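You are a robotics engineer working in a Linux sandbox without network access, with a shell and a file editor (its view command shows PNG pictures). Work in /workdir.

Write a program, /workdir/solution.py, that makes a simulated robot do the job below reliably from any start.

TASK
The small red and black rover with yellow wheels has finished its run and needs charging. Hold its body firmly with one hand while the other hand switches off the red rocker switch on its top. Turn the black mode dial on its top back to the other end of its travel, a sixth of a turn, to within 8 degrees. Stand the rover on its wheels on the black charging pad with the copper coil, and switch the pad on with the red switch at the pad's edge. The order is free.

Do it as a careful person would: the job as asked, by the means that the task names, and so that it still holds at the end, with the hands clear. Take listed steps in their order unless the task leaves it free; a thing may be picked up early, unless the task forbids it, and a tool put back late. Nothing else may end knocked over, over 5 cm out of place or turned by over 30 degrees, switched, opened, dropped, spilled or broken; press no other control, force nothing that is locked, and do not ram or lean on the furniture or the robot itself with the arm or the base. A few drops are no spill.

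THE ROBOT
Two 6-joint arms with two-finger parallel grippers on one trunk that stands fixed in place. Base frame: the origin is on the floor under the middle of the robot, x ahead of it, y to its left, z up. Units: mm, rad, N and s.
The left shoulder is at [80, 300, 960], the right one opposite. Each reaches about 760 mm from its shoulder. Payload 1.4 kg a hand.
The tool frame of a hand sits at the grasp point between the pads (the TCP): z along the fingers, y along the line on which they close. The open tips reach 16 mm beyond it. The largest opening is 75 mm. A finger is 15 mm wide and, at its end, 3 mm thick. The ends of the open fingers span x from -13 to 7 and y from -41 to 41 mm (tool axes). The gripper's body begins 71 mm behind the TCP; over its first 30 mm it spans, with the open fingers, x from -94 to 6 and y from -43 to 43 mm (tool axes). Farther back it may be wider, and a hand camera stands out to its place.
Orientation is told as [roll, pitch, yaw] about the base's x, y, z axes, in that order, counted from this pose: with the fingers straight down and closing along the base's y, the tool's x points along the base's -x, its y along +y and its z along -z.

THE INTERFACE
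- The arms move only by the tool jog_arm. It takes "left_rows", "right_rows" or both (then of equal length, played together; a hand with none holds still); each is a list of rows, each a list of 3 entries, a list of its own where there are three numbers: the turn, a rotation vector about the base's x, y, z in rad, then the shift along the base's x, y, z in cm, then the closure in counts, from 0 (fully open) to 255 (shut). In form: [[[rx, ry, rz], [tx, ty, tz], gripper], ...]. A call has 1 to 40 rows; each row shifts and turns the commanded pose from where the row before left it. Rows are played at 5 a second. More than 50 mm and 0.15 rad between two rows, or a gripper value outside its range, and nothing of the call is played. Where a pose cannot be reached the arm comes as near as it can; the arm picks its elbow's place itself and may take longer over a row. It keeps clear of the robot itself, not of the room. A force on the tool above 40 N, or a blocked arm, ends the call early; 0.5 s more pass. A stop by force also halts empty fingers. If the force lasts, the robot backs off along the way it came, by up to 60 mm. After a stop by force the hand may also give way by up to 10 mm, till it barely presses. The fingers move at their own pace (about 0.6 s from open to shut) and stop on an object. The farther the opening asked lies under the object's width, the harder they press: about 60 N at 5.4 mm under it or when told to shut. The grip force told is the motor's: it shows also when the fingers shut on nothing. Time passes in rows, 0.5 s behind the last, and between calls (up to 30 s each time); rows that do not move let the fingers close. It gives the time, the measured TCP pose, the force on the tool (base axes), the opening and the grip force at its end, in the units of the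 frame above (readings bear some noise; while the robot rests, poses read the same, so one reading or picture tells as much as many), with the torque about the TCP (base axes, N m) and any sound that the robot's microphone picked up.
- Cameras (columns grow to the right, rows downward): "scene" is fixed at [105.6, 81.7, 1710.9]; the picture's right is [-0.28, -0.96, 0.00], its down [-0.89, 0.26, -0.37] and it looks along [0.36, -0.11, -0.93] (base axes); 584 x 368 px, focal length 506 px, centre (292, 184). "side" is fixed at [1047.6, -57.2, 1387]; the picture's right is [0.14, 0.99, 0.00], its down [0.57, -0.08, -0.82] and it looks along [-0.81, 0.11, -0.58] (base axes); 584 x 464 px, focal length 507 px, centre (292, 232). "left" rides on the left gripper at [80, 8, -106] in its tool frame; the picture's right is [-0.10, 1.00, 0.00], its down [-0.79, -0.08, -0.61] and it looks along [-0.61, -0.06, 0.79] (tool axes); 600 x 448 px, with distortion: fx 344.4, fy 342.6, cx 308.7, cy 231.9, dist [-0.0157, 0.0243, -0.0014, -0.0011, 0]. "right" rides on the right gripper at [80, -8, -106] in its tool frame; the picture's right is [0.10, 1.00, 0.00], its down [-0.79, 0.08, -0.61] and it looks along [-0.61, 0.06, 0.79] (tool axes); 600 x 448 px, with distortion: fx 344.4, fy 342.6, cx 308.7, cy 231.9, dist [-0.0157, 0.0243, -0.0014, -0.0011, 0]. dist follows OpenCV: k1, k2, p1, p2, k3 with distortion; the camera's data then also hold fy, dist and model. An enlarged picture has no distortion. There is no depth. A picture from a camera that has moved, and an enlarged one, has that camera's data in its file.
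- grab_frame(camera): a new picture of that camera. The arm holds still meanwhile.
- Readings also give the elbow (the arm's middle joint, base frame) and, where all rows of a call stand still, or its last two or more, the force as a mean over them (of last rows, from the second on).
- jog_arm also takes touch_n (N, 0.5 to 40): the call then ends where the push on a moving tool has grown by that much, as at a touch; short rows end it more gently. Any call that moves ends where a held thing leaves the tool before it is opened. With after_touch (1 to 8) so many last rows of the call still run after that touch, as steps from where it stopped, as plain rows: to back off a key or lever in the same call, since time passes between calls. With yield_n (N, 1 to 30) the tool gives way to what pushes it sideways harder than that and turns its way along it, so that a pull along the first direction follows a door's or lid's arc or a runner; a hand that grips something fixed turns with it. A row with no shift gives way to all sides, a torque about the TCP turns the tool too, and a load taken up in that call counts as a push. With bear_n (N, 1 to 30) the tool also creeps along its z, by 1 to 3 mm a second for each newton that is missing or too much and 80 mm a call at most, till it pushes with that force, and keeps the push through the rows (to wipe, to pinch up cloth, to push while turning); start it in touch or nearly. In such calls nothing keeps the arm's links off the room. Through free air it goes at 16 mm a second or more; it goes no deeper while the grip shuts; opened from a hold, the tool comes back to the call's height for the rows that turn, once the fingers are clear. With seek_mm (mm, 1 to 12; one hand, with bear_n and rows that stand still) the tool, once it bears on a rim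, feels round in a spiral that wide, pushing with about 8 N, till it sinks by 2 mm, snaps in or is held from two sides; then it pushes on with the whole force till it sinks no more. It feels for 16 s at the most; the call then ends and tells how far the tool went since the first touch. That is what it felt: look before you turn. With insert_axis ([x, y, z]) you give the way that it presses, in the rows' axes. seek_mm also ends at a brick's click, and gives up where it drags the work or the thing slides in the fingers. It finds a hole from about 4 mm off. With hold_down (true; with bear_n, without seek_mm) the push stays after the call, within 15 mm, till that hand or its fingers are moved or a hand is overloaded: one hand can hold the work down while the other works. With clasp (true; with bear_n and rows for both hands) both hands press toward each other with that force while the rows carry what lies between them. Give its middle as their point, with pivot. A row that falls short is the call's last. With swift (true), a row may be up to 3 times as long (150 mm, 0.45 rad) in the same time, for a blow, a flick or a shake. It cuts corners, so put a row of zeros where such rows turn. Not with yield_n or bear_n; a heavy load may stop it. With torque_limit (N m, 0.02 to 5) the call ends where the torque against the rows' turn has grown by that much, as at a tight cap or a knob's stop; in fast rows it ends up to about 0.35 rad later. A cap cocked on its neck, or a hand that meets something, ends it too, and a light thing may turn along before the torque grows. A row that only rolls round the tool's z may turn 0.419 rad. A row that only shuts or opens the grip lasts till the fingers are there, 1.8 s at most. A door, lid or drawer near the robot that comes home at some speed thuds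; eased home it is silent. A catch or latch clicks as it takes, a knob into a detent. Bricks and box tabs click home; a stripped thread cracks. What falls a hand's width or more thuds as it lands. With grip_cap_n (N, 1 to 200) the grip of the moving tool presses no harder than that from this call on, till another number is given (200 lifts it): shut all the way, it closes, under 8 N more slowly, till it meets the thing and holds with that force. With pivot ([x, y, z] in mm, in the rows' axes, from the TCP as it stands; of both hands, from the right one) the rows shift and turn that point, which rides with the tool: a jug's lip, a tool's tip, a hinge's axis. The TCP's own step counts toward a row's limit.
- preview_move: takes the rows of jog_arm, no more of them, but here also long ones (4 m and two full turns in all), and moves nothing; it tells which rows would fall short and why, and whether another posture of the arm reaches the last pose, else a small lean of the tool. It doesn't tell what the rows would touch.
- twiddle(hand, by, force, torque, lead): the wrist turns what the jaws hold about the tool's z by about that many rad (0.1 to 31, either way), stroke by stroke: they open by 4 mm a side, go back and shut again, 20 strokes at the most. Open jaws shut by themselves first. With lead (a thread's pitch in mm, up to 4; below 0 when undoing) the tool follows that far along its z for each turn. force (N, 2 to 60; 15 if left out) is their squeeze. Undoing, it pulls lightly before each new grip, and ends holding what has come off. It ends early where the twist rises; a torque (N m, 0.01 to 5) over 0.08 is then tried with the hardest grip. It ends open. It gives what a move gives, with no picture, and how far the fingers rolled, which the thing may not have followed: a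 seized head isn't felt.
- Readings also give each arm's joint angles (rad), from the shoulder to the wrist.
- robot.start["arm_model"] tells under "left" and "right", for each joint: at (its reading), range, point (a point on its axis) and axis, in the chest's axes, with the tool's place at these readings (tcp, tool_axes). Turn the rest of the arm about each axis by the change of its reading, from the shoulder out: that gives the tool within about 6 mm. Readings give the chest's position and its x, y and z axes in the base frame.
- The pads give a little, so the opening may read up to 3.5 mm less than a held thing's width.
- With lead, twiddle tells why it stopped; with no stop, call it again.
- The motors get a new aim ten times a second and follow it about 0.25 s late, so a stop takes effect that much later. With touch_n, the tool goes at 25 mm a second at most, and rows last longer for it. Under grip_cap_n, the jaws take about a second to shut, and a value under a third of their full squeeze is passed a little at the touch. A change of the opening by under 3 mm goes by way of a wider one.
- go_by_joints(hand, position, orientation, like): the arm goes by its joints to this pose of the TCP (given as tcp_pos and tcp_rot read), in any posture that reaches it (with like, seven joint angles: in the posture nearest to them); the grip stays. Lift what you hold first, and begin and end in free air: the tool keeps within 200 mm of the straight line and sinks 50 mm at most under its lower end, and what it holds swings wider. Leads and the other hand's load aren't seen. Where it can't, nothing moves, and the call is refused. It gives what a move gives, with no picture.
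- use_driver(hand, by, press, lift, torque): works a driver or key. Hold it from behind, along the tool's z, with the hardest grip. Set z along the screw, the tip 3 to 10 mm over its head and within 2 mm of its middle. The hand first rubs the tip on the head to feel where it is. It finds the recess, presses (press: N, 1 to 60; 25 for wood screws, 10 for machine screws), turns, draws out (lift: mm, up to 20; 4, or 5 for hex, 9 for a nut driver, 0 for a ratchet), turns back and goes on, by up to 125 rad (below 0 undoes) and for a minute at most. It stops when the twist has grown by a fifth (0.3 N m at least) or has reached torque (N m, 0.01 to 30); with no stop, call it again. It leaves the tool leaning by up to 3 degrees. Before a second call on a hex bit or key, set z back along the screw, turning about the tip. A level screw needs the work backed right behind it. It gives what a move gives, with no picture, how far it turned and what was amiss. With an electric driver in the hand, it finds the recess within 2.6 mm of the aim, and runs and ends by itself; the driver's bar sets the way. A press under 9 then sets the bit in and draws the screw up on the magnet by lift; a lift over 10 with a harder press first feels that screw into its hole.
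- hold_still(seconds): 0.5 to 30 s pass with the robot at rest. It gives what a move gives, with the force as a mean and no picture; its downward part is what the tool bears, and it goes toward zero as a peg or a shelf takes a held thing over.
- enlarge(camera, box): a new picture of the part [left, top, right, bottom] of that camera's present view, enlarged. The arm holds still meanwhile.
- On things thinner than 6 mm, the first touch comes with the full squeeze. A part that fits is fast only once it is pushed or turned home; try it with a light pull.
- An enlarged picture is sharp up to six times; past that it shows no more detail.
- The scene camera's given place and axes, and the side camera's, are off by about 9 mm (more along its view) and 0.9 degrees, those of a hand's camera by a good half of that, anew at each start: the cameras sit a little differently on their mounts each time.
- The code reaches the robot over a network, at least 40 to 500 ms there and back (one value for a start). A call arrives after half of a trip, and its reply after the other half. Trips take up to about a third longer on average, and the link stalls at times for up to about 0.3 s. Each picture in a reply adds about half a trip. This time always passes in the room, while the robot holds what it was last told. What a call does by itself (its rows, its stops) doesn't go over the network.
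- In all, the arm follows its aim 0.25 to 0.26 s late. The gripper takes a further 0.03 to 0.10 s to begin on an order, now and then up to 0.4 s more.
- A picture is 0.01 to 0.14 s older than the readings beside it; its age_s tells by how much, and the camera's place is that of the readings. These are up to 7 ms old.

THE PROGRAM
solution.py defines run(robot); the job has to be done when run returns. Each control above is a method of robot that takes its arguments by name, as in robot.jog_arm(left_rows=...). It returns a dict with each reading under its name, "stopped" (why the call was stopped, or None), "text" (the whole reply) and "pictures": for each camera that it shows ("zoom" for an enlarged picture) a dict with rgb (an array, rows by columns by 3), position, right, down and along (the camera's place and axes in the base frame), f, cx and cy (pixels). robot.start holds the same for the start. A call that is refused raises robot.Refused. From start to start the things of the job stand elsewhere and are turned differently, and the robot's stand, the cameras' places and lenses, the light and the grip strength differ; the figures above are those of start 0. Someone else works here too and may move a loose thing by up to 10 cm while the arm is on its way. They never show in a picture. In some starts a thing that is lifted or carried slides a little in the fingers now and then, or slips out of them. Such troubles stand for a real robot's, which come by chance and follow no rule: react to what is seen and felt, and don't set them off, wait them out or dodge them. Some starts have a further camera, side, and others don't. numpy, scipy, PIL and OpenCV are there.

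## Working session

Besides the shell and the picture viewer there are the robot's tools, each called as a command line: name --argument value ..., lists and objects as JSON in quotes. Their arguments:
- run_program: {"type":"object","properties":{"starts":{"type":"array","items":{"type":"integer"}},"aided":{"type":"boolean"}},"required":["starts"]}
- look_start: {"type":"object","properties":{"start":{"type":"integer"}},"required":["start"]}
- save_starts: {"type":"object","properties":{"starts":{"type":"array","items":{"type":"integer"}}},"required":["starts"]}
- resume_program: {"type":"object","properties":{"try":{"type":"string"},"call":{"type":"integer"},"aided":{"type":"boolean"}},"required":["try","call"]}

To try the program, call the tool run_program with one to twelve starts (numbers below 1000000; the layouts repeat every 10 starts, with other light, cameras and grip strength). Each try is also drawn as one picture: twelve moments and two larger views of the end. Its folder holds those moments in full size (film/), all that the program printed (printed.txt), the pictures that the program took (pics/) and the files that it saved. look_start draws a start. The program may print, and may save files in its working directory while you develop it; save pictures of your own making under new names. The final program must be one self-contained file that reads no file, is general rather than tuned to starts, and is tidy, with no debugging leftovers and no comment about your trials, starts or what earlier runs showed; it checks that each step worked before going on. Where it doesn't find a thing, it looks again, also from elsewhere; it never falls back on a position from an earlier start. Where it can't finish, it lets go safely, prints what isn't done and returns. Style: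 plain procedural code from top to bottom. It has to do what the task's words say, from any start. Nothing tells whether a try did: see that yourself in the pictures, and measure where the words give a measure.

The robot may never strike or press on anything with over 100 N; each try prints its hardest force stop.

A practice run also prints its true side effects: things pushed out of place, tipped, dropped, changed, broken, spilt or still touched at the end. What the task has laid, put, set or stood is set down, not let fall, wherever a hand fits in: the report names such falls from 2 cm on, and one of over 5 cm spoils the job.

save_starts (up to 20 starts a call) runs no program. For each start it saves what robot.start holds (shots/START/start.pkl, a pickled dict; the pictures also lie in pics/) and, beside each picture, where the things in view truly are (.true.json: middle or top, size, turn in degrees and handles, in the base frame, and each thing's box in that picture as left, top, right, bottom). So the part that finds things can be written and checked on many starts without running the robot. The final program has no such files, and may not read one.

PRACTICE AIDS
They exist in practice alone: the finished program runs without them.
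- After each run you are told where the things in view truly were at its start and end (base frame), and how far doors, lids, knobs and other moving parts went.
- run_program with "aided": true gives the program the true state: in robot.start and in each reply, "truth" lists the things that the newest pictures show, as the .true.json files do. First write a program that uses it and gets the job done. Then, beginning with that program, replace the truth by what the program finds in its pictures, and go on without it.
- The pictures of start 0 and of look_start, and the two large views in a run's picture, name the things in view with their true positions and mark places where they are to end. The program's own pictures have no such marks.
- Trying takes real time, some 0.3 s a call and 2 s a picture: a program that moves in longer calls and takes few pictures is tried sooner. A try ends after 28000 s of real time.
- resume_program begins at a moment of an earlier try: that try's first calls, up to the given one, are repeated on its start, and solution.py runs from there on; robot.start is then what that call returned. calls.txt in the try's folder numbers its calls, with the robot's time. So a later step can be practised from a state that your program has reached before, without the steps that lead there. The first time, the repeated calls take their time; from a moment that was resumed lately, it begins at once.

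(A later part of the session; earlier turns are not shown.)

```bash
cd /workdir; dev/lg.sh runs/020*
```

```text
== runs/020_start19
#0f.92 #1f.98 
 S rover 11 296 0 0 1 44 
== runs/020_start24
#0f.90 #1f.98 
 S rover -71 229 -1 -1 0 -20 
== runs/020_start25
#0f.99 #1f.00 
 S rover 70 275 0 0 0 38 
== runs/020_start26
#0f.98 #1f.00 
 S rover 157 267 0 0 0 -6 
== runs/020_start27
#0f.92 #1f.00 
 S rover 14 377 0 0 0 -18 
== runs/020_start28
#0f.94 #1f.97 
 S rover -42 204 1 -1 0 -1 
== runs/020_start29
#0f.90 #1f.98 
 S rover 12 296 1 0 0 44 
== runs/020_start30
#0f.93 #1f.00 
 S rover -56 218 3 -1 0 30 
```

```bash
cd /workdir/dev; wc -l p*.py dbg.py mk.sh; cat mk.sh; cat p6_look.py
```

```text
   60 p1_geom.py
   91 p2_models.py
  250 p3_vision.py
  155 p4_arm.py
  245 p5_plan.py
  201 p5_push_old.py
  169 p6_look.py
  245 p7_task.py
   22 dbg.py
    2 mk.sh
 1440 total
#!/bin/bash
cd /workdir/dev; cat p1_geom.py p2_models.py p3_vision.py p4_arm.py p5_plan.py p6_look.py p7_task.py "$@" > ../solution.py; python3 -m py_compile ../solution.py
# ---------------------------------------------------------------- finding the things

WORKSPACE = standing(540, 60, 780, 0)
RIM_PARTS = [block(*np.transpose(box), MAT) for box in FIXTURES[:2]]


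def picture(robot, camera):
    return as_view(robot.grab_frame(camera=camera)["pictures"][camera])


def hand_picture(robot, hand):
    """A view from a hand that has come to rest, placed in the frame of that hand's readings."""
    for _ in range(5):
        before, reply = hand["pose"], robot.grab_frame(camera=hand["side"])
        note(hand, reply)
        shift, rotation = gap(before, hand["pose"])
        log("  still", shift, np.degrees(rotation))  # DEBUG
        if np.linalg.norm(shift) < 0.5 and np.linalg.norm(rotation) < 0.004:
            break
        note(hand, robot.hold_still(seconds=0.5))
    return dict(as_view(reply["pictures"][hand["side"]]), pose=hand["pose"] @ hand["eye"],
                screens=[(gripper(hand["opening"], 3), hand["pose"])])


def close_up(robot, camera, view, point, radius):
    """An enlarged view of what lies within `radius` of a point."""
    size = np.array(view["image"].shape[1::-1])
    half = np.minimum(radius * view["f"] / np.linalg.norm(point - view["pose"][:3, 3]), size / 2)
    middle = np.clip(to_pixels(view, point), half, size - half)
    reply = robot.enlarge(camera=camera, box=np.r_[middle - half, middle + half].astype(int).tolist())
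    return as_view(reply["pictures"]["zoom"])


def overviews(robot, hands):
    """Views of the arena, one by one: from each fixed camera, by its name, then from each hand held high."""
    for camera in ("scene", "side"):
        if camera in robot.start["pictures"]:
            yield camera, picture(robot, camera)
    for hand in hands:
        resting = hand["pose"]
        glide(robot, hand, [frame((330, 60 + 100 * hand["sign"], 1120)) @ turn("y", -5) @ DOWNWARD], 25)
        view = hand_picture(robot, hand)
        glide(robot, hand, [resting], 25)
        yield None, view


def find_in_room(robot, camera, view, parts, expected, level, radius, **setting):
    """Finds a thing anywhere in an overview. Gives its pose, or None."""
    guesses = [pose for _, pose in search(view, parts, WORKSPACE, level, 450, range(0, 360, 6), 4.0)]
    for guess in guesses[:1] + expected + guesses[1:]:
        zoom = close_up(robot, camera, view, place(guess, (0, 0, level)), radius) if camera else view
        pose, share = fit(dict(zoom, **setting), parts, guess, (25, 2))
        draw(dict(zoom, **setting), parts, pose, f"{camera} {share:.2f}")  # DEBUG
        if share > 0.42:
            return pose
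    return None


def survey(robot, hands, world):
    """Finds the pad, the rover and the cones."""
    expected = {name: [world[name]] if name in world else [] for name in ("pad", "rover")}
    for camera, view in overviews(robot, hands):
        screens = view["screens"] + [(ROVER_PARTS, pose) for pose in expected["rover"]]
        pad = find_in_room(robot, camera, view, PAD_PARTS, expected["pad"], PAD_TOP, 210, screens=screens)
        if pad is None:
            continue
        rover = find_in_room(robot, camera, view, ROVER_PARTS, expected["rover"], DECK_TOP, 125, pad=pad)
        if rover is not None:
            offset = inv(pad) @ rover
            world["pad"] = standing(*pad[:3, 3], yaw_of(pad))
            world["rover"] = world["pad"] @ standing(*offset[:2, 3], 0, yaw_of(offset))
            world["cones"] = find_cones(view, pad)
            for name in ("side", "left"):
                if not world["cones"] and name in robot.start["pictures"]:
                    world["cones"] = find_cones(as_view(robot.start["pictures"][name]), pad)
            log("survey pad", brief(world["pad"]), "rover", brief(offset), world["cones"])  # DEBUG
            return
    raise Trouble("the rover or the pad is not in sight")


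def park(robot, hand, world):
    """Opens the hand and takes it up and aside, out of the fixed cameras' view."""
    target = standing(300, 560 * hand["sign"], 960, 45 * hand["sign"]) @ DOWNWARD
    if np.linalg.norm(gap(hand["pose"], target)[0]) < 30:
        return
    if "rover" in world:
        travel(robot, hand, world, target, gape=FULL_OPENING)
    else:
        glide(robot, hand, [nudged(hand["pose"], (0, 0, max(0, 960 - hand["pose"][2, 3]))), target], 30)


def calibrate(robot, hand):
    """Finds where a parked hand's camera sits, by the dark fingers that it sees against several backgrounds."""
    lightest, best = as_view(robot.start["pictures"][hand["side"]])["image"], 0.5
    for _ in range(4):
        view = picture(robot, hand["side"])
        lightest = np.maximum(lightest, view["image"])
        tool, share = find_fingers(dict(view, image=lightest), hand["pose"], hand["opening"])
        draw(dict(view, image=lightest), fingers(75, FINGER[:3]), tool, f"fingers {share:.2f}")  # DEBUG
        if share > best:
            hand["eye"], best = inv(tool) @ view["pose"], share
        if share > 0.8:
            return
        glide(robot, hand, [nudged(hand["pose"], (40, -70 * hand["sign"], 10), (0, 0, -0.3 * hand["sign"]))], 25)
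    if "eye" not in hand:
        raise Trouble(f"the {hand['side']} camera does not show its fingers")


def shifted(world, name, pose, view):
    """The world moved as a whole, so that the named thing comes to the pose that it has in a view."""
    move = pose @ inv(world[name])
    return dict(world, pad=move @ world["pad"], rover=move @ world["rover"], view=view)


def hand_view(robot, hand, world, name):
    """A view of the rover or the pad from a hand, with what may hide them."""
    view = hand_picture(robot, hand)
    view["screens"].append((RIM_PARTS, world["pad"]))
    if name == "pad":
        view["screens"].append((ROVER_PARTS, world["rover"]))
    else:
        view["pad"] = world["pad"]
    if "holder" in world:
        view["screens"].append((gripper(DECK_TOP - BELLY, 4), world["rover"] @ world["holder"]))
    return view


def look(robot, hand, world, name):
    """Finds the rover or the pad with a hand's camera. Gives the world in the frame of that hand's readings."""
    view, guess = hand_view(robot, hand, world, name), world[name]
    parts, level = (PAD_PARTS, 20) if name == "pad" else (ROVER_PARTS, DECK_TOP)
    starts = [guess] + [pose for _, pose in search(view, parts, guess, level, 60, range(-12, 13, 4))]
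    fits = [fit(view, parts, start, (20, 6), 10) for start in starts]
    pose, share = max(fits, key=lambda item: item[1])
    draw(view, parts, pose, f"look {share:.2f} " + " ".join(f"{s:.2f}" for _, s in fits))  # DEBUG
    log("  off", *[np.round(v, 1) for v in (gap(guess, pose)[0], np.degrees(gap(guess, pose)[1]))])  # DEBUG
    shift, rotation = gap(guess, pose)
    if share < 0.4 or np.linalg.norm(shift[:2]) > 75 or np.linalg.norm(rotation) > 0.25:
        raise Trouble(f"the {name} is not where it was seen before")
    return shifted(world, name, pose, view)


def look_again(robot, hand, world, name):
    """Refines the place of the rover or the pad from near by."""
    view, parts = hand_view(robot, hand, world, name), PAD_PARTS if name == "pad" else ROVER_PARTS
    pose, share = fit(view, parts, world[name], (8, 2), 6)
    draw(view, parts, pose, f"again {share:.2f}")  # DEBUG
    log("  off", *[np.round(v, 1) for v in (gap(world[name], pose)[0], np.degrees(gap(world[name], pose)[1]))])  # DEBUG
    if share < 0.33:
        raise Trouble(f"the {name} is not where it was seen before")
    return shifted(world, name, pose, view)


def check_unmoved(hand, world, local):
    """Each hand finds the rover off its surveyed place by a steady error of its own.

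    Any other offset calls for a new survey: either the rover has been moved, or the offset will repeat."""
    shift, rotation = gap(world["rover"], local["rover"])
    known, hand["offset"] = hand["offset"], np.r_[shift[:2], 170 * rotation[2]]
    if np.linalg.norm(hand["offset"] - known) > 25:
        raise Trouble("the rover may have been moved")


def look_over(robot, hand, world, name, point):
    """Takes a hand to where its camera sees a point of the rover or the pad from above, and looks."""
    travel(robot, hand, world, lookout(hand, world, place(world[name], point), 270))
    return look(robot, hand, world, name)
```

```bash
cd /workdir/dev; cat p7_task.py; cat dbg.py
```

```text
# ---------------------------------------------------------------- the steps of the job

DECK = (0, 0, DECK_TOP)
BODY = DECK_TOP - BELLY
DIAL_STOP, OVERTURN = 30.0, 6.0
NO_PUSH = np.zeros(6)


def upward(newtons):
    return np.array([0, 0, newtons, 0, 0, 0.0])


def set_gape(robot, hand, gape, rows=4):
    """Changes the opening where the hand stands."""
    hand["gape"] = gape
    follow(robot, hand, [hand["joints"]] * rows)


def go(robot, hand, targets, pace, within=2.0, **changes):
    """Moves the tool through free air and brings it to rest at the last target."""
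    glide(robot, hand, targets, pace, **changes)
    settle(robot, hand, targets[-1], within, 4)


def enter(robot, hand, target, within):
    """Moves the open fingers round a thing, without forcing them."""
    glide(robot, hand, [target], 6)
    settle(robot, hand, target, within, 2)
    if np.linalg.norm(gap(hand["pose"], target)[0]) > 8:
        raise Trouble(f"something is in the way of the {hand['side']} fingers")


def haul(robot, hand, targets):
    """Moves a hand that drags the rover, aiming beyond the last target by as much as it falls short."""
    glide(robot, hand, targets, 8)
    beyond = np.zeros(3)
    for _ in range(3):
        miss = gap(hand["pose"], targets[-1])[0]
        log("    haul", miss, np.degrees(gap(hand["pose"], targets[-1])[1]))  # DEBUG
        if np.linalg.norm(miss) < 4:
            break
        beyond = np.clip(beyond + miss, -25, 25)
        glide(robot, hand, [nudged(targets[-1], beyond)], 4)


def choose_lead(robot, hands, world):
    """Looks at the rover with the hand that is to lead it. Gives that hand, its grip, the route and its world."""
    worlds = {hand["side"]: world for hand in hands}
    looker = min(hands, key=lambda hand: np.linalg.norm(hand["pivots"][0] - world["rover"][:3, 3]))
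    for _ in range(3):
        worlds[looker["side"]] = look_over(robot, looker, world, "rover", DECK)
        check_unmoved(looker, world, worlds[looker["side"]])
        hand, grip, route = plan_lead(hands, worlds, looker)
        if hand is looker:
            return hand, grip, route, worlds[hand["side"]]
        park(robot, looker, world)
        looker = hand
    raise Trouble("neither hand gets at the rover")


def lead_rover(robot, hands, world):
    """Takes a wheel and rolls the rover toward the pad, as far as that grip allows."""
    hand, grip, route, local = choose_lead(robot, hands, world)
    travel(robot, hand, local, local["rover"] @ approach(grip)[0])
    seen = look_again(robot, hand, local, "rover")["rover"]
    level = frame(seen[:3, 3], world["rover"][:3, :3])
    try:
        go(robot, hand, [seen @ approach(grip)[1]], 8, 2.5)
        enter(robot, hand, seen @ grip, 2.5)
        set_gape(robot, hand, 2 * WHEEL_RADIUS - 8)
        if not 2 * WHEEL_RADIUS - 6 < hand["opening"] < 2 * WHEEL_RADIUS + 3:
            raise Trouble("the fingers missed the wheel")
        held = inv(level) @ hand["pose"]
        lifted = [level @ pose @ frame((0, 0, WHEEL_LIFT)) @ held for pose in route]
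        glide(robot, hand, lifted[:1], 3, push=upward(2.5))
        for first in range(1, len(route), 5):
            haul(robot, hand, lifted[first:first + 5])
            world["rover"] = world["rover"] @ inv(route[first - 1]) @ route[first:first + 5][-1]
            if hand["opening"] < 2 * WHEEL_RADIUS - 6:
                raise Trouble("the wheel slipped from the fingers")
        spy(robot, (level @ route[-1])[:3, 3], "led", 90)  # DEBUG
        glide(robot, hand, [nudged(hand["pose"], (0, 0, -WHEEL_LIFT - 2))], 3, push=NO_PUSH)
    finally:
        set_gape(robot, hand, FULL_OPENING)
        glide(robot, hand, list(hand["pose"] @ inv(grip) @ approach(grip)[::-1]), 8, push=NO_PUSH)


def press(robot, hand, over):
    """Presses on the spot under `over` with the shut fingertips, harder and harder. Tells whether it clicked."""
    hand["clicked"] = False
    try:
        go(robot, hand, [nudged(over, (0, 0, 8))], 8, 1.5)
        spy(robot, over[:3, 3], "over", 45)  # DEBUG
        for newtons in (2, 5, 8, 12):
            glide(robot, hand, [nudged(over, (0, 0, -2))], 3, push=upward(-newtons))
            log("    press", newtons, gap(over, hand["pose"])[0])  # DEBUG
            if hand["clicked"]:
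                break
    finally:
        glide(robot, hand, [nudged(hand["pose"], (0, 0, 10))], 3, push=NO_PUSH)
        glide(robot, hand, [nudged(over, (0, 0, 40))], 10)
    return hand["clicked"]


def set_rocker(robot, hand, local, name, on, holder=None):
    """Switches the rover or the pad on or off, and checks it by its lamp. Gives the world as last seen."""
    switch, lamp = (PAD_SWITCH, PAD_LAMP) if name == "pad" else (ROVER_SWITCH, ROVER_LAMP)
    spot = switch + (0, 9 if on else -9, 10)
    over = lambda: from_above(hand, place(local[name], spot), yaw_of(local[name]))
    go(robot, hand, [nudged(over(), (0, 0, 40))], 15, 4, gape=0)
    local = look_again(robot, hand, local, name)
    for attempt in range(3):
        if holder:
            check_hold(robot, holder)
        clicked = press(robot, hand, over())
        local = look_again(robot, hand, local, name)
        if lamp_lit(local["view"], local[name], lamp) == on and (clicked or attempt):
            return local
    raise Trouble(f"the {name}'s switch does not give way")


def turn_dial(robot, hand, rover, arc):
    """Takes the dial in a grip so light that it slips at the dial's stop, and turns it."""
    try:
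        go(robot, hand, [rover @ frame((0, 0, 20)) @ arc[0]], 8)
        enter(robot, hand, rover @ arc[0], 1.5)
        spy(robot, place(rover, DIAL), "round dial", 45)  # DEBUG
        hand["squeeze"] = 10
        set_gape(robot, hand, 2 * DIAL_RADIUS - 8, 7)
        if abs(hand["opening"] - 2 * DIAL_RADIUS) < 4:
            glide(robot, hand, list(rover @ arc[1:]), 14)
        log("    turned", *[np.round(v, 1) for v in (gap(hand["pose"], rover @ arc[-1])[0], np.degrees(gap(hand["pose"], rover @ arc[-1])[1]))])  # DEBUG
    finally:
        hand["squeeze"] = FULL_SQUEEZE
        set_gape(robot, hand, 44)
        glide(robot, hand, [nudged(hand["pose"], 40 * rover[:3, 2])], 8)


def set_dial(robot, hand, local, notes):
    """Turns the dial till its bar points to the end at which it did not stand at first."""
    sweep = 2 * DIAL_STOP + OVERTURN
    for _ in range(7):
        arc = plan_dial(hand, local, sweep)
        go(robot, hand, [local["rover"] @ frame((0, 0, 45)) @ arc[0]], 10, 4, gape=44)
        local = look_again(robot, hand, local, "rover")
        angle = dial_angle(local["view"], local["rover"])
        miss = notes.setdefault("dial's goal", -np.copysign(DIAL_STOP, angle)) - angle
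        if abs(miss) < 5:
            return
        needed = miss + np.copysign(OVERTURN, miss)
        if abs(needed - sweep) < 4:
            turn_dial(robot, hand, local["rover"], arc)
        else:
            sweep = needed
    raise Trouble("the dial does not turn to its end")


def check_hold(robot, hand):
    """Makes sure that the hand has the rover's body firmly between its fingers."""
    set_gape(robot, hand, BODY - 9)
    if abs(hand["opening"] - BODY) > 5 or hand["grip force"] < 20:
        raise Trouble("the fingers do not hold the rover's body")


def hold_and_set(robot, hands, world, todo, notes):
    """Takes the rover's body with the left hand, wheels it into its berth with the caster lifted,
    and holds it there while the right hand works its switch and its dial."""
    left, right = hands
    travel(robot, left, world, world["rover"] @ plan_pinch(left, world)[0])
    local = look(robot, left, world, "rover")
    check_unmoved(left, world, local)
    above, behind, inside, holding = plan_pinch(left, local)
    go(robot, left, [nudged(local["rover"] @ behind, (0, 0, 25))], 10, 3)
    rover, move = look_again(robot, left, local, "rover")["rover"], wheeling(world)
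    try:
        go(robot, left, [rover @ behind], 6)
        enter(robot, left, rover @ inside, 2)
        spy(robot, place(rover, CASTER), "inside", 70)  # DEBUG
        glide(robot, left, [rover @ holding], 4, gape=BODY + 2, push=upward(1.5))
        check_hold(robot, left)
        log("    holding", *[np.round(v, 1) for v in (gap(left["pose"], rover @ holding)[0], np.degrees(gap(left["pose"], rover @ holding)[1]))])  # DEBUG
        level = frame(rover[:3, 3], world["rover"][:3, :3])
        rover, world["rover"] = level @ move @ inv(level) @ rover, world["rover"] @ move
        haul(robot, left, [rover @ holding])
        spy(robot, place(rover, CASTER), "holding", 70)  # DEBUG
        if TURN_DIAL in todo:
            held = dict(world, rover=world["rover"] @ TIPPED, holder=inv(TIPPED) @ holding)
            local = look_over(robot, right, held, "rover", DECK)
            if SWITCH_OFF in todo:
                local = set_rocker(robot, right, local, "rover", False, left)
                todo.remove(SWITCH_OFF)
            set_dial(robot, right, local, notes)
            todo.remove(TURN_DIAL)
    finally:
        park(robot, right, world)
        set_gape(robot, left, max(left["gape"], BODY + 3), 2)
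        glide(robot, left, [rover @ inside], 4, gape=FULL_OPENING, push=NO_PUSH)
        glide(robot, left, [rover @ behind, rover @ above], 8)


def in_berth(world):
    offset = inv(world["pad"] @ BERTH) @ world["rover"]
    return np.linalg.norm(offset[:2, 3]) < 22 and abs(yaw_of(offset)) < 20


def in_lane(world):
    """Whether the rover stands so that it can be wheeled into its berth."""
    offset = inv(world["pad"] @ BERTH) @ world["rover"]
    return abs((offset @ wheeling(world))[0, 3]) < 16 and -40 < offset[1, 3] < 100 and abs(yaw_of(offset)) < 15


STAND_ON_PAD, SWITCH_OFF = "standing the rover on the pad", "switching the rover off"
TURN_DIAL, SWITCH_ON = "turning the dial back", "switching the pad on"
ROUNDS = 20


def run(robot):
    hands = [new_hand(robot, side) for side in ("left", "right")]
    world, notes, todo = {}, {}, {STAND_ON_PAD, SWITCH_OFF, TURN_DIAL, SWITCH_ON}
    for number in range(ROUNDS + 1):
        try:
            for hand in hands:
                if "eye" not in hand:
                    park(robot, hand, world)
                    calibrate(robot, hand)
                park(robot, hand, world)
            todo.add(STAND_ON_PAD)
            survey(robot, hands, world)
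            if in_berth(world):
                todo.remove(STAND_ON_PAD)
            if not todo or number == ROUNDS:
                break
            log("ROUND", number, todo)  # DEBUG
            if todo == {SWITCH_ON}:
                local = look_over(robot, hands[1], world, "pad", PAD_SWITCH)
                set_rocker(robot, hands[1], local, "pad", True)
                todo.remove(SWITCH_ON)
            elif in_lane(world):
                hold_and_set(robot, hands, world, todo, notes)
            else:
                lead_rover(robot, hands, world)
        except (Trouble, robot.Refused) as trouble:
            print(f"A step failed: {trouble}.")
            log("TROUBLE", trouble)  # DEBUG
    print("Not done: " + ", ".join(sorted(todo)) if todo else "The rover is off, its dial is back, and it is charging.")
np.set_printoptions(precision=1, suppress=True, linewidth=200)  # DEBUG
LOG = open("log.txt", "w")  # DEBUG
def log(*a): print(*a, file=LOG, flush=True)  # DEBUG
SHOT = itertools.count()  # DEBUG
def brief(pose): return f"{pose[:3, 3]} {Rotation.from_matrix(pose[:3, :3]).as_euler('xyz', degrees=True)}"  # DEBUG
def draw(view, parts, pose, text):  # DEBUG
    im = view["image"][:, :, ::-1].astype(np.uint8).copy()  # DEBUG
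    for u in to_pixels(view, outline(view, parts, pose)[0]): cv2.circle(im, tuple(np.round(u * 16).astype(int)), 8, (255, 255, 0), -1, cv2.LINE_AA, 4)  # DEBUG
    n = next(SHOT); text = f"{n} {text}"; log("  shot", text, brief(pose))  # DEBUG
    cv2.putText(im, text, (4, 18), 0, .55, (0, 0, 0), 4); cv2.putText(im, text, (4, 18), 0, .55, (0, 255, 255), 1)  # DEBUG
    cv2.imwrite(f"dbg_{n:02d}.jpg", im)  # DEBUG
def spy(robot, point, text, half=70):  # DEBUG
    if "side" not in robot.start["pictures"]: return  # DEBUG
    u, v = to_pixels(as_view(robot.start["pictures"]["side"]), point)  # DEBUG
    u, v = np.clip(u, half, 584 - half), np.clip(v, half, 464 - half)  # DEBUG
    draw(as_view(robot.enlarge(camera="side", box=[int(u - half), int(v - half * .75), int(u + half), int(v + half * .75)])["pictures"]["zoom"]), [], np.eye(4), text)  # DEBUG
def trace(hand, reply):  # DEBUG
    s = hand["side"]; dq = inverse(hand, hand["aim"], hand["joints"])[0][0] - hand["joints"]  # DEBUG
    log("   ", s[0], hand["pose"][:3, 3], "lag", gap(hand["pose"], hand["aim"])[0], "F", hand["force"], "w", hand["opening"], reply[s + "_gripper_force"], reply["text"].split("chest axes")[1].partition("\n")[2].replace("\n", " "))  # DEBUG
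    return  # DEBUG
    tools, pivots, axes = forward(hand, hand["joints"][None]); tau = np.c_[np.cross(axes[0], tools[0, :3, 3] - pivots[0]) / 1000, axes[0]] @ np.r_[hand["force"], reply[s + "_moment"]]  # DEBUG
    open("tau.txt", "a").write(" ".join(f"{v:.4f}" for v in np.r_[dq, tau]) + "\n")  # DEBUG
```

```bash
cd /workdir/dev; cat p1_geom.py p2_models.py p3_vision.py
```

```text
import itertools

import cv2
import numpy as np
from scipy.sparse.csgraph import dijkstra
from scipy.spatial import ConvexHull
from scipy.spatial.transform import Rotation

# ---------------------------------------------------------------- frames (mm, 4 x 4 matrices)


def frame(position=(0, 0, 0), axes=None):
    result = np.eye(4)
    result[:3, 3] = position
    if axes is not None:
        result[:3, :3] = axes
    return result


def turn(axis, degrees):
    return frame(axes=Rotation.from_euler(axis, degrees, degrees=True).as_matrix())


def inv(pose):
    return frame(-pose[:3, :3].T @ pose[:3, 3], pose[:3, :3].T)


def place(pose, points):
    return np.asarray(points, float) @ pose[:3, :3].T + pose[:3, 3]


def unit(vector):
    return vector / np.linalg.norm(vector, axis=-1, keepdims=True)


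def gap(start, end):
    """The shift and the rotation vector that lead from one pose to another."""
    return end[:3, 3] - start[:3, 3], Rotation.from_matrix(end[:3, :3] @ start[:3, :3].T).as_rotvec()


def nudged(pose, shift, rotation=(0, 0, 0)):
    return frame(pose[:3, 3] + shift, Rotation.from_rotvec(rotation).as_matrix() @ pose[:3, :3])


def yaw_of(pose):
    return np.degrees(np.arctan2(pose[1, 0], pose[0, 0]))


def tilt_of(pose):
    return np.degrees(np.arccos(np.clip(pose[2, 2], -1, 1)))


def standing(x, y, z, yaw):
    return frame((x, y, z)) @ turn("z", yaw)


def wrapped(degrees):
    return (degrees + 180) % 360 - 180


# ---------------------------------------------------------------- what the things look like

BLACK, GREY, WHITE, MAT = (45, 45, 47), (150, 150, 150), (225, 225, 225), (185, 187, 185)
RED, GREEN, YELLOW, COPPER = (185, 35, 35), (50, 165, 75), (205, 165, 30), (150, 95, 55)
SLATE = (62, 63, 67)


def solid(points, colour):
    points = np.array(points, float)
    planes = np.unique(ConvexHull(points).equations.round(5), axis=0)
    return {"points": points, "planes": planes, "colour": colour}


def block(x, y, z, colour, bevel=0):
    points = []
    for signs in itertools.product((0, 1), repeat=3):
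        corner = np.array([x[signs[0]], y[signs[1]], z[signs[2]]], float)
        inward = bevel * (1 - 2 * np.array(signs))
        points += [corner + inward * (1 - np.eye(3)[k]) for k in range(3 if bevel else 1)]
    return solid(points, colour)


def drum(axis, centre, radius, span, colour, sides=20):
    angles = np.arange(sides) * 2 * np.pi / sides
    ring = np.c_[np.cos(angles), np.sin(angles)] * radius + centre
    return solid(np.vstack([np.insert(ring, axis, end, axis=1) for end in span]), colour)


def label(x, y, z, width, height):
    return block((x - width / 2, x + width / 2), (y - height / 2, y + height / 2), (z - 1, z + 0.1), WHITE)


def rocker(pivot, raised):
    """A rocker along y whose end on the side `raised` (+1 or -1) stands up."""
    profile = [(-14.3, 2), (14.3, 2), (-14.6, 6), (12.0, 11.8)]
    return solid([np.add(pivot, (x, raised * y, z)) for x in (-9, 9) for y, z in profile], RED)


# The rover's frame lies on the ground under the middle of its deck: x to its left, y to its rear.
DECK_TOP, BELLY, HALF_WIDTH, HALF_LENGTH, AXLE_Y = 54.0, 20.0, 55.0, 85.0, -35.0
ROVER_SWITCH, ROVER_LAMP = np.array([-33.0, -40, 54]), np.array([0.0, -75.5, 55])
DIAL, DIAL_RADIUS, DIAL_TOP = np.array([0.0, 40, 54]), 13.0, 72.0
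ROVER_PARTS = [
    block((-55, 55), (-85, 85), (46, 54), BLACK, 1),
    block((-55, 55), (-85, 85), (20, 46), RED, 5),
    drum(2, DIAL[:2], DIAL_RADIUS, (54, DIAL_TOP), BLACK),
    drum(2, (25, -50), 11.5, (54, 56), GREY),
    drum(2, (25, -50), 8.7, (56, 61.5), GREEN),
    drum(2, (0, 65), 13, (8, 20), GREY),
    rocker(ROVER_SWITCH, -1),
    label(25.2, -67.8, 54, 14.6, 7), label(-33, -63.9, 54, 31, 6.6), label(0.3, 14.1, 54, 35, 9),
    label(13.1, 61.4, 54, 12, 6), label(-12.3, 61.4, 54, 16.5, 6),
]
for side in (-1, 1):
    ROVER_PARTS += [
        drum(0, (AXLE_Y, 32), 31.5, (side * 56, side * 78), BLACK, 28),
        drum(0, (AXLE_Y, 32), 23, (side * 78, side * 80), YELLOW),
        drum(1, (side * 13, 34), 8, (-96, -85), GREY, 12),
    ]

# The pad's frame lies on the table under the coil, with the switch box on its -x side.
PAD_TOP, PAD_HALF = 3.0, 120.0
PAD_SWITCH, PAD_LAMP = np.array([-150.0, 20, 30]), np.array([-150.0, -42, 31])
PAD_PARTS = [
    block((-120, 120), (-120, 120), (0, 3), SLATE),
    block((-180, -120), (-60, 60), (0, 30), SLATE, 4),
    drum(2, (0, 0), 62.5, (2, 3.1), COPPER, 40),
    drum(2, (0, 0), 29.5, (2, 3.2), SLATE, 24),
    rocker(PAD_SWITCH, 1),
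    label(0, -90.3, 3, 88, 15), label(-150, -4, 30, 32, 6.6),
]

# A finger, section by section: distance behind its tip, its -x edge, its inner and its outer face.
TIP = 16.0
FINGER = [(0, -5.8, 0, 2.7), (26.7, -30.7, 1, 7.5), (55, -52.4, 2.1, 19.4), (70, -76, 2.5, 27)]


def fingers(opening, sections, grow=0.0):
    """Both fingers in the tool frame, grown by a margin."""
    return [solid([(x, side * (opening / 2 + y), TIP - back + grow * (back == 0))
                   for back, edge, inner, outer in piece
                   for x in (6 + grow, edge - grow) for y in (inner - grow, outer + grow)], BLACK)
            for side in (-1, 1) for piece in zip(sections, sections[1:])]


def gripper(opening, grow):
    reach = max(opening / 2 + 27, 43) + grow
    body = block((-100 - grow, 6 + grow), (-reach, reach), (-90, -50 + grow), BLACK)
    return fingers(opening, FINGER, grow) + [body]


# ---------------------------------------------------------------- fitting a model to a picture


def as_view(picture):
    """A picture without lens distortion, with its camera's pose."""
    image, f, cx, cy = picture["rgb"], picture["f"], picture["cx"], picture["cy"]
    if picture.get("dist") is not None:
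        lens = np.array([[f, 0, cx], [0, picture.get("fy", f), cy], [0, 0, 1]])
        pinhole = np.array([[f, 0, cx], [0, f, cy], [0, 0, 1]])
        maps = cv2.initUndistortRectifyMap(lens, np.array(picture["dist"], float), None, pinhole,
                                           image.shape[1::-1], cv2.CV_32FC1)
        image = cv2.remap(image, *maps, cv2.INTER_LINEAR, borderMode=cv2.BORDER_REPLICATE)
    axes = Rotation.from_matrix(np.c_[picture["right"], picture["down"], picture["along"]]).as_matrix()
    return {"image": image.astype(np.float32), "f": f, "centre": np.array([cx, cy]) - 0.5,
            "pose": frame(picture["position"], axes), "screens": []}


def to_pixels(view, points):
    local = place(inv(view["pose"]), points)
    return view["f"] * local[..., :2] / np.maximum(local[..., 2:], 1) + view["centre"]


def to_rays(view, pixels):
    flat = (np.asarray(pixels, float) - view["centre"]) / view["f"]
    return np.concatenate([flat, np.ones_like(flat[..., :1])], -1) @ view["pose"][:3, :3].T


def colours_at(image, pixels):
    grid = np.asarray(pixels, np.float32)
    return cv2.remap(image, grid[..., 0], grid[..., 1], cv2.INTER_LINEAR, borderMode=cv2.BORDER_REPLICATE)


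def cast(parts, pose, origin, rays):
    """Which part each ray meets first (-1: none), and how far along the ray."""
    origin, rays = place(inv(pose), origin), rays @ pose[:3, :3]
    first, depth = np.full(len(rays), -1), np.full(len(rays), np.inf)
    for index, part in enumerate(parts):
        slope = rays @ part["planes"][:, :3].T + 1e-12
        along = -(origin @ part["planes"][:, :3].T + part["planes"][:, 3]) / slope
        enter = np.where(slope < 0, along, 0).max(1)
        hit = (enter < np.where(slope > 0, along, np.inf).min(1)) & (enter < depth)
        first[hit], depth[hit] = index, enter[hit]
    return first, depth


def in_sight(view, points):
    """Which points lie in the picture and are not hidden by one of the view's screens."""
    pixels, eye = to_pixels(view, points), view["pose"][:3, 3]
    seen = ((pixels > 3) & (pixels < np.array(view["image"].shape[1::-1]) - 4)).all(1)
    seen &= (points - eye) @ view["pose"][:3, 2] > 10
    for parts, pose in view["screens"]:
        seen[seen] = cast(parts, pose, eye, points[seen] - eye)[1] > 1
    return seen


def outline(view, parts, pose):
    """Visible points on the parts' outlines: their places, image normals and steps in colour."""
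    points, normals, owners = [], [], []
    for index, part in enumerate(parts):
        corners = place(pose, part["points"])
        if place(inv(view["pose"]), corners)[:, 2].min() < 5:
            continue
        pixels = to_pixels(view, corners)
        ring = cv2.convexHull(pixels.astype(np.float32), returnPoints=False)[:, 0]
        a, b = ring, np.roll(ring, -1)
        sides = pixels[b] - pixels[a]
        lengths = np.linalg.norm(sides, axis=1)
        ends = np.cumsum(lengths)
        marks = np.arange(1, ends[-1], max(3, ends[-1] / 260))
        k = np.searchsorted(ends, marks)
        share = (1 - (ends[k] - marks) / lengths[k])[:, None]
        points.append(corners[a[k]] * (1 - share) + corners[b[k]] * share)
        normals.append(unit(sides[k])[:, ::-1] * (1, -1))
        owners.append(np.full(len(k), index))
    if not points:
        return np.zeros((0, 3)), np.zeros((0, 2)), np.zeros((0, 3))
    points, normals, owners = np.vstack(points), np.vstack(normals), np.concatenate(owners)
    seen = in_sight(view, points)
    points, normals, owners = points[seen], normals[seen], owners[seen]
    pixels, eye = to_pixels(view, points), view["pose"][:3, 3]
    inner = cast(parts, pose, eye, to_rays(view, pixels - 1.5 * normals))[0]
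    outer, depth = cast(parts, pose, eye, to_rays(view, pixels + 1.5 * normals))
    palette = np.array([part["colour"] for part in parts] + [MAT], float)
    steps = palette[inner] - palette[outer]
    if "pad" in view:
        behind = cast(PAD_PARTS[:2], view["pad"], eye, to_rays(view, pixels + 1.5 * normals))[0]
        steps[(outer < 0) & (behind >= 0)] += np.subtract(MAT, SLATE)
    own_depth = (points - eye) @ view["pose"][:3, 2]
    keep = (inner == owners) & (np.linalg.norm(steps, axis=1) > 50) & (depth > own_depth * (1 - 12 / view["f"]))
    return points[keep], normals[keep], steps[keep]


HUES = np.array([[0.4, 0.4, 0.4], [1, -1, 0], [0.4, 0.4, -0.8]]).T


def edge_candidates(image, pixels, normals, steps, reach, stride):
    """Along each normal: where the picture's colour steps the way the model's does, and how clearly."""
    offsets = np.arange(-int(reach / stride) - 2, int(reach / stride) + 3) * stride
    line = colours_at(image, pixels[:, None] + offsets[:, None] * normals[:, None])
    found = (line[:, :-2] - line[:, 2:]) @ HUES
    along = np.einsum("ijk,ik->ij", found, unit(steps @ HUES))
    strength = np.maximum(along, 0) * (along / (np.linalg.norm(found, axis=2) + 1)) ** 4
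    before, here, after = strength[:, :-2], strength[:, 1:-1], strength[:, 2:]
    peak = (here >= before) & (here > after)
    where = offsets[2:-2] + stride * np.clip(0.5 * (after - before) / (2 * here - before - after + 1e-6), -0.5, 0.5)
    return where, peak * here ** 2 / (here ** 2 + 25.0 ** 2)


def fit(view, parts, guess, slack, blur_mm=7.0):
    """Refines a pose on the picture's edges. slack: how far (mm, degrees) the guess may be off.

    Gives the pose and the share of the outline that the picture confirms."""
    pose, share = guess, 0.0
    middle = np.mean(parts[0]["points"], axis=0)
    stiffness = np.repeat([1 / slack[0] ** 2, 1 / np.radians(slack[1]) ** 2], 3)
    spread = max(2.0, blur_mm * view["f"] / np.linalg.norm(place(guess, middle) - view["pose"][:3, 3]))
    spreads = np.r_[np.geomspace(spread, 1.5, 2 + int(2 * np.log2(spread / 1.5))), 1.2]
    for spread in spreads:
        points, normals, steps = outline(view, parts, pose)
        if len(points) < 40:
            return guess, 0.0
        stride = max(1.0, spread / 4)
        image = cv2.GaussianBlur(view["image"], (0, 0), 0.7 * stride)
        pixels, own = to_pixels(view, points), place(inv(pose), points)
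        where, clarity = edge_candidates(image, pixels, normals, steps, 3 * spread + 1, stride)
        for _ in range(6):
            points, pivot = place(pose, own), place(pose, middle)
            local = place(inv(view["pose"]), points)
            miss = where - np.sum((to_pixels(view, points) - pixels) * normals, 1)[:, None]
            belief = clarity * np.exp(-0.5 * (miss / spread) ** 2)
            total = belief.sum(1)
            weight = total / (total + 0.15) * 50 / len(points) / spread ** 2
            pull = (belief * miss).sum(1) / (total + 1e-9)
            slope = np.c_[normals, -np.sum(normals * local[:, :2], 1) / local[:, 2]] * view["f"] / local[:, 2:]
            slope = slope @ view["pose"][:3, :3].T
            slope = np.c_[slope, np.cross(points - pivot, slope)]
            back = np.r_[place(guess, middle) - pivot, gap(pose, guess)[1]]
            step = np.linalg.solve(slope.T @ (slope * weight[:, None]) + np.diag(stiffness),
                                   slope.T @ (weight * pull) + stiffness * back)
            pose = nudged(frame(pivot), step[:3], step[3:]) @ frame(-pivot) @ pose
        share = np.mean((clarity * (np.abs(miss) < 2)).max(1) > 0.3)
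    return pose, share


def traits(colours):
    """How red, green, orange and dark each colour is, from 0 to 1."""
    red, green, blue = np.moveaxis(np.asarray(colours, np.float32) + 12, -1, 0)
    rise = lambda value, low, high: np.clip((value - low) / (high - low), 0, 1)
    warm, yellow = np.log(red / green), np.log(green / blue)
    return np.stack([rise(warm, 0.3, 0.8) * rise(warm - 2 * yellow, 0, 0.4),
                     rise(-warm, 0.2, 0.6),
                     rise(warm, 0.12, 0.3) * rise(yellow, 0.1, 0.25),
                     rise(-np.maximum(red, green), -170, -110)], -1).astype(np.float32)


def search(view, parts, guess, level, radius, yaws, cell=3.0):
    """Looks for a standing thing round a guess, by matching its top view at the height `level`.

    Gives the best few poses, each with its score (1: a perfect match)."""
    half = int(max(np.abs(part["points"][:, :2]).max() for part in parts) * 1.15 / cell) + 2
    spots = lambda n: np.stack(np.meshgrid(*[np.arange(-n, n + 1) * cell] * 2), -1)
    plan = spots(half).reshape(-1, 2)
    first, depth = cast(parts, np.eye(4), np.array([0, 0, 1e5]), np.c_[plan, np.full(len(plan), level - 1e5)] / 1e5)
    looks = traits([part["colour"] for part in parts] + [MAT])[first].reshape(2 * half + 1, -1, 4)
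    mask = (first >= 0).reshape(2 * half + 1, -1, 1).astype(np.float32)
    mask[..., 0] *= cv2.dilate(looks[..., 3], np.ones((9, 9), np.uint8)) > 0
    wanted = cv2.GaussianBlur(looks * mask, (0, 0), 1.2)
    sums = wanted.sum((0, 1))
    kernel = wanted * (sums > 5) / (sums + 1e-6)
    around = np.dstack([mask[..., 0]] * 3 + [cv2.dilate(mask, np.ones((9, 9), np.uint8)) - mask[..., 0]])
    kernel -= around / around.sum((0, 1)) * (1, 1, 1, 0.5)
    perfect = (kernel * wanted).sum()

    reach = half + int(radius / cell)
    ground = place(guess, np.dstack([spots(reach), np.full((2 * reach + 1,) * 2, level)]))
    image = cv2.GaussianBlur(view["image"], (0, 0), max(0.3, 0.4 * cell * view["f"] / np.linalg.norm(guess[:3, 3] - view["pose"][:3, 3])))
    seen = in_sight(view, ground.reshape(-1, 3)).reshape(2 * reach + 1, -1, 1)
    scene = cv2.GaussianBlur(traits(colours_at(image, to_pixels(view, ground))) * seen, (0, 0), 1.2)
    results = []
    for yaw in yaws:
        turned = cv2.warpAffine(kernel, cv2.getRotationMatrix2D((half, half), -float(yaw), 1), kernel.shape[:2])
        _, score, _, (i, j) = cv2.minMaxLoc(cv2.matchTemplate(scene, turned, cv2.TM_CCORR))
        results.append((score / perfect, guess @ standing((i + half - reach) * cell, (j + half - reach) * cell, 0, yaw)))
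    best = []
    for score, pose in sorted(results, key=lambda item: -item[0]):
        if all(np.linalg.norm(gap(pose, other)[0]) > 20 or np.linalg.norm(gap(pose, other)[1]) > 0.3 for _, other in best):
            best.append((score, pose))
    return best[:3]


def find_fingers(view, tool, opening):
    """Where the fingers stand in a hand camera's picture, and the share of their outline seen."""
    parts, roots = fingers(opening, FINGER[:3]), fingers(opening, FINGER[2:], 1.5)
    points, normals, _ = outline(dict(view, screens=[(roots, tool)]), parts, tool)
    shifts = np.array(list(itertools.product(np.arange(-16.5, 17, 1.5), repeat=3)))
    pixels = to_pixels(view, points[::3] + shifts[:, None])
    light = cv2.GaussianBlur(np.log(view["image"].mean(2) + 20), (0, 0), 1.5)
    contrast = colours_at(light, pixels + 2.5 * normals[::3]) - colours_at(light, pixels - 2.5 * normals[::3])
    guess = nudged(tool, shifts[np.clip(contrast, -0.5, 0.5).mean(1).argmax()])
    return fit(dict(view, screens=[(roots, guess)]), parts, guess, (3, 0.5), 1.0)


def brightness(view, pose, points):
    """The picture's brightness at an array of points of a thing. All of them have to be in sight."""
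    flat = place(pose, points).reshape(-1, 3)
    if not in_sight(view, flat[::50]).all():
        raise Trouble("the hand's camera does not see the control")
    return colours_at(view["image"], to_pixels(view, flat).reshape(len(points), -1, 2)).mean(2).reshape(points.shape[:-1])


def nearby(reach, step):
    return np.array([(x, y, 0) for x, y in itertools.product(np.arange(-reach, reach + step / 2, step), repeat=2)])


def lamp_lit(view, pose, lamp):
    """Whether there is a bright disc at a lamp's place."""
    angles = np.arange(32) * np.pi / 16
    rings = np.c_[np.cos(angles), np.sin(angles), 0 * angles] * np.array([1.6, 7.0])[:, None, None]
    inner, outer = np.median(brightness(view, pose, lamp + nearby(3, 1)[:, None, None] + rings), axis=2).T
    log("  lamp", inner.max(), outer[inner.argmax()])  # DEBUG
    return inner.max() > max(145, outer[inner.argmax()] + 40)


def dial_angle(view, rover):
    """Where the bar on the dial points, in degrees anticlockwise from the rover's rear."""
    angles = np.arange(-50.0, 51)
    strips = np.array([[(x, y, DIAL_TOP - DECK_TOP) for y in np.linspace(2.5, 11.5, 32)] for x in (-2.2, 0, 2.2)])
    points = np.array([place(frame(DIAL) @ turn("z", angle), strips) for angle in angles])
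    left, bar, right = np.moveaxis(brightness(view, rover, points + nearby(3, 0.5)[:, None, None, None]), 2, 0)
    contrast = np.sqrt(np.maximum(bar - np.maximum(left, right), 0)).mean(2).max(0) ** 2
    log("  dial", angles[contrast.argmax()], contrast.max())  # DEBUG
    if contrast.max() < 15:
        raise Trouble("the bar on the dial cannot be made out")
    return np.average(angles, weights=np.maximum(contrast - 0.85 * contrast.max(), 0))


def find_cones(view, pad):
    """The places of the orange cones in the arena, in the pad's frame."""
    cell = 4.0
    xs, ys = np.meshgrid(np.arange(-170, 450, cell), np.arange(PAD_HALF + 30, 900, cell))
    orange = np.zeros(xs.shape, np.float32)
    for height in (4, 15, 30, 75):
        points = place(pad, np.dstack([xs, ys, np.full(xs.shape, height)]))
        red, green, blue = np.moveaxis(colours_at(view["image"], to_pixels(view, points)) + 12, -1, 0)
        orange += (red > 1.45 * green) & (green > 1.3 * blue) & in_sight(view, points.reshape(-1, 3)).reshape(xs.shape)
    orange = cv2.GaussianBlur(orange / 4, (0, 0), 16 / cell)
    peaks = (orange > 0.25) & (orange == cv2.dilate(orange, np.ones((31, 31), np.uint8)))
    return list(np.c_[xs[peaks], ys[peaks]])
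```

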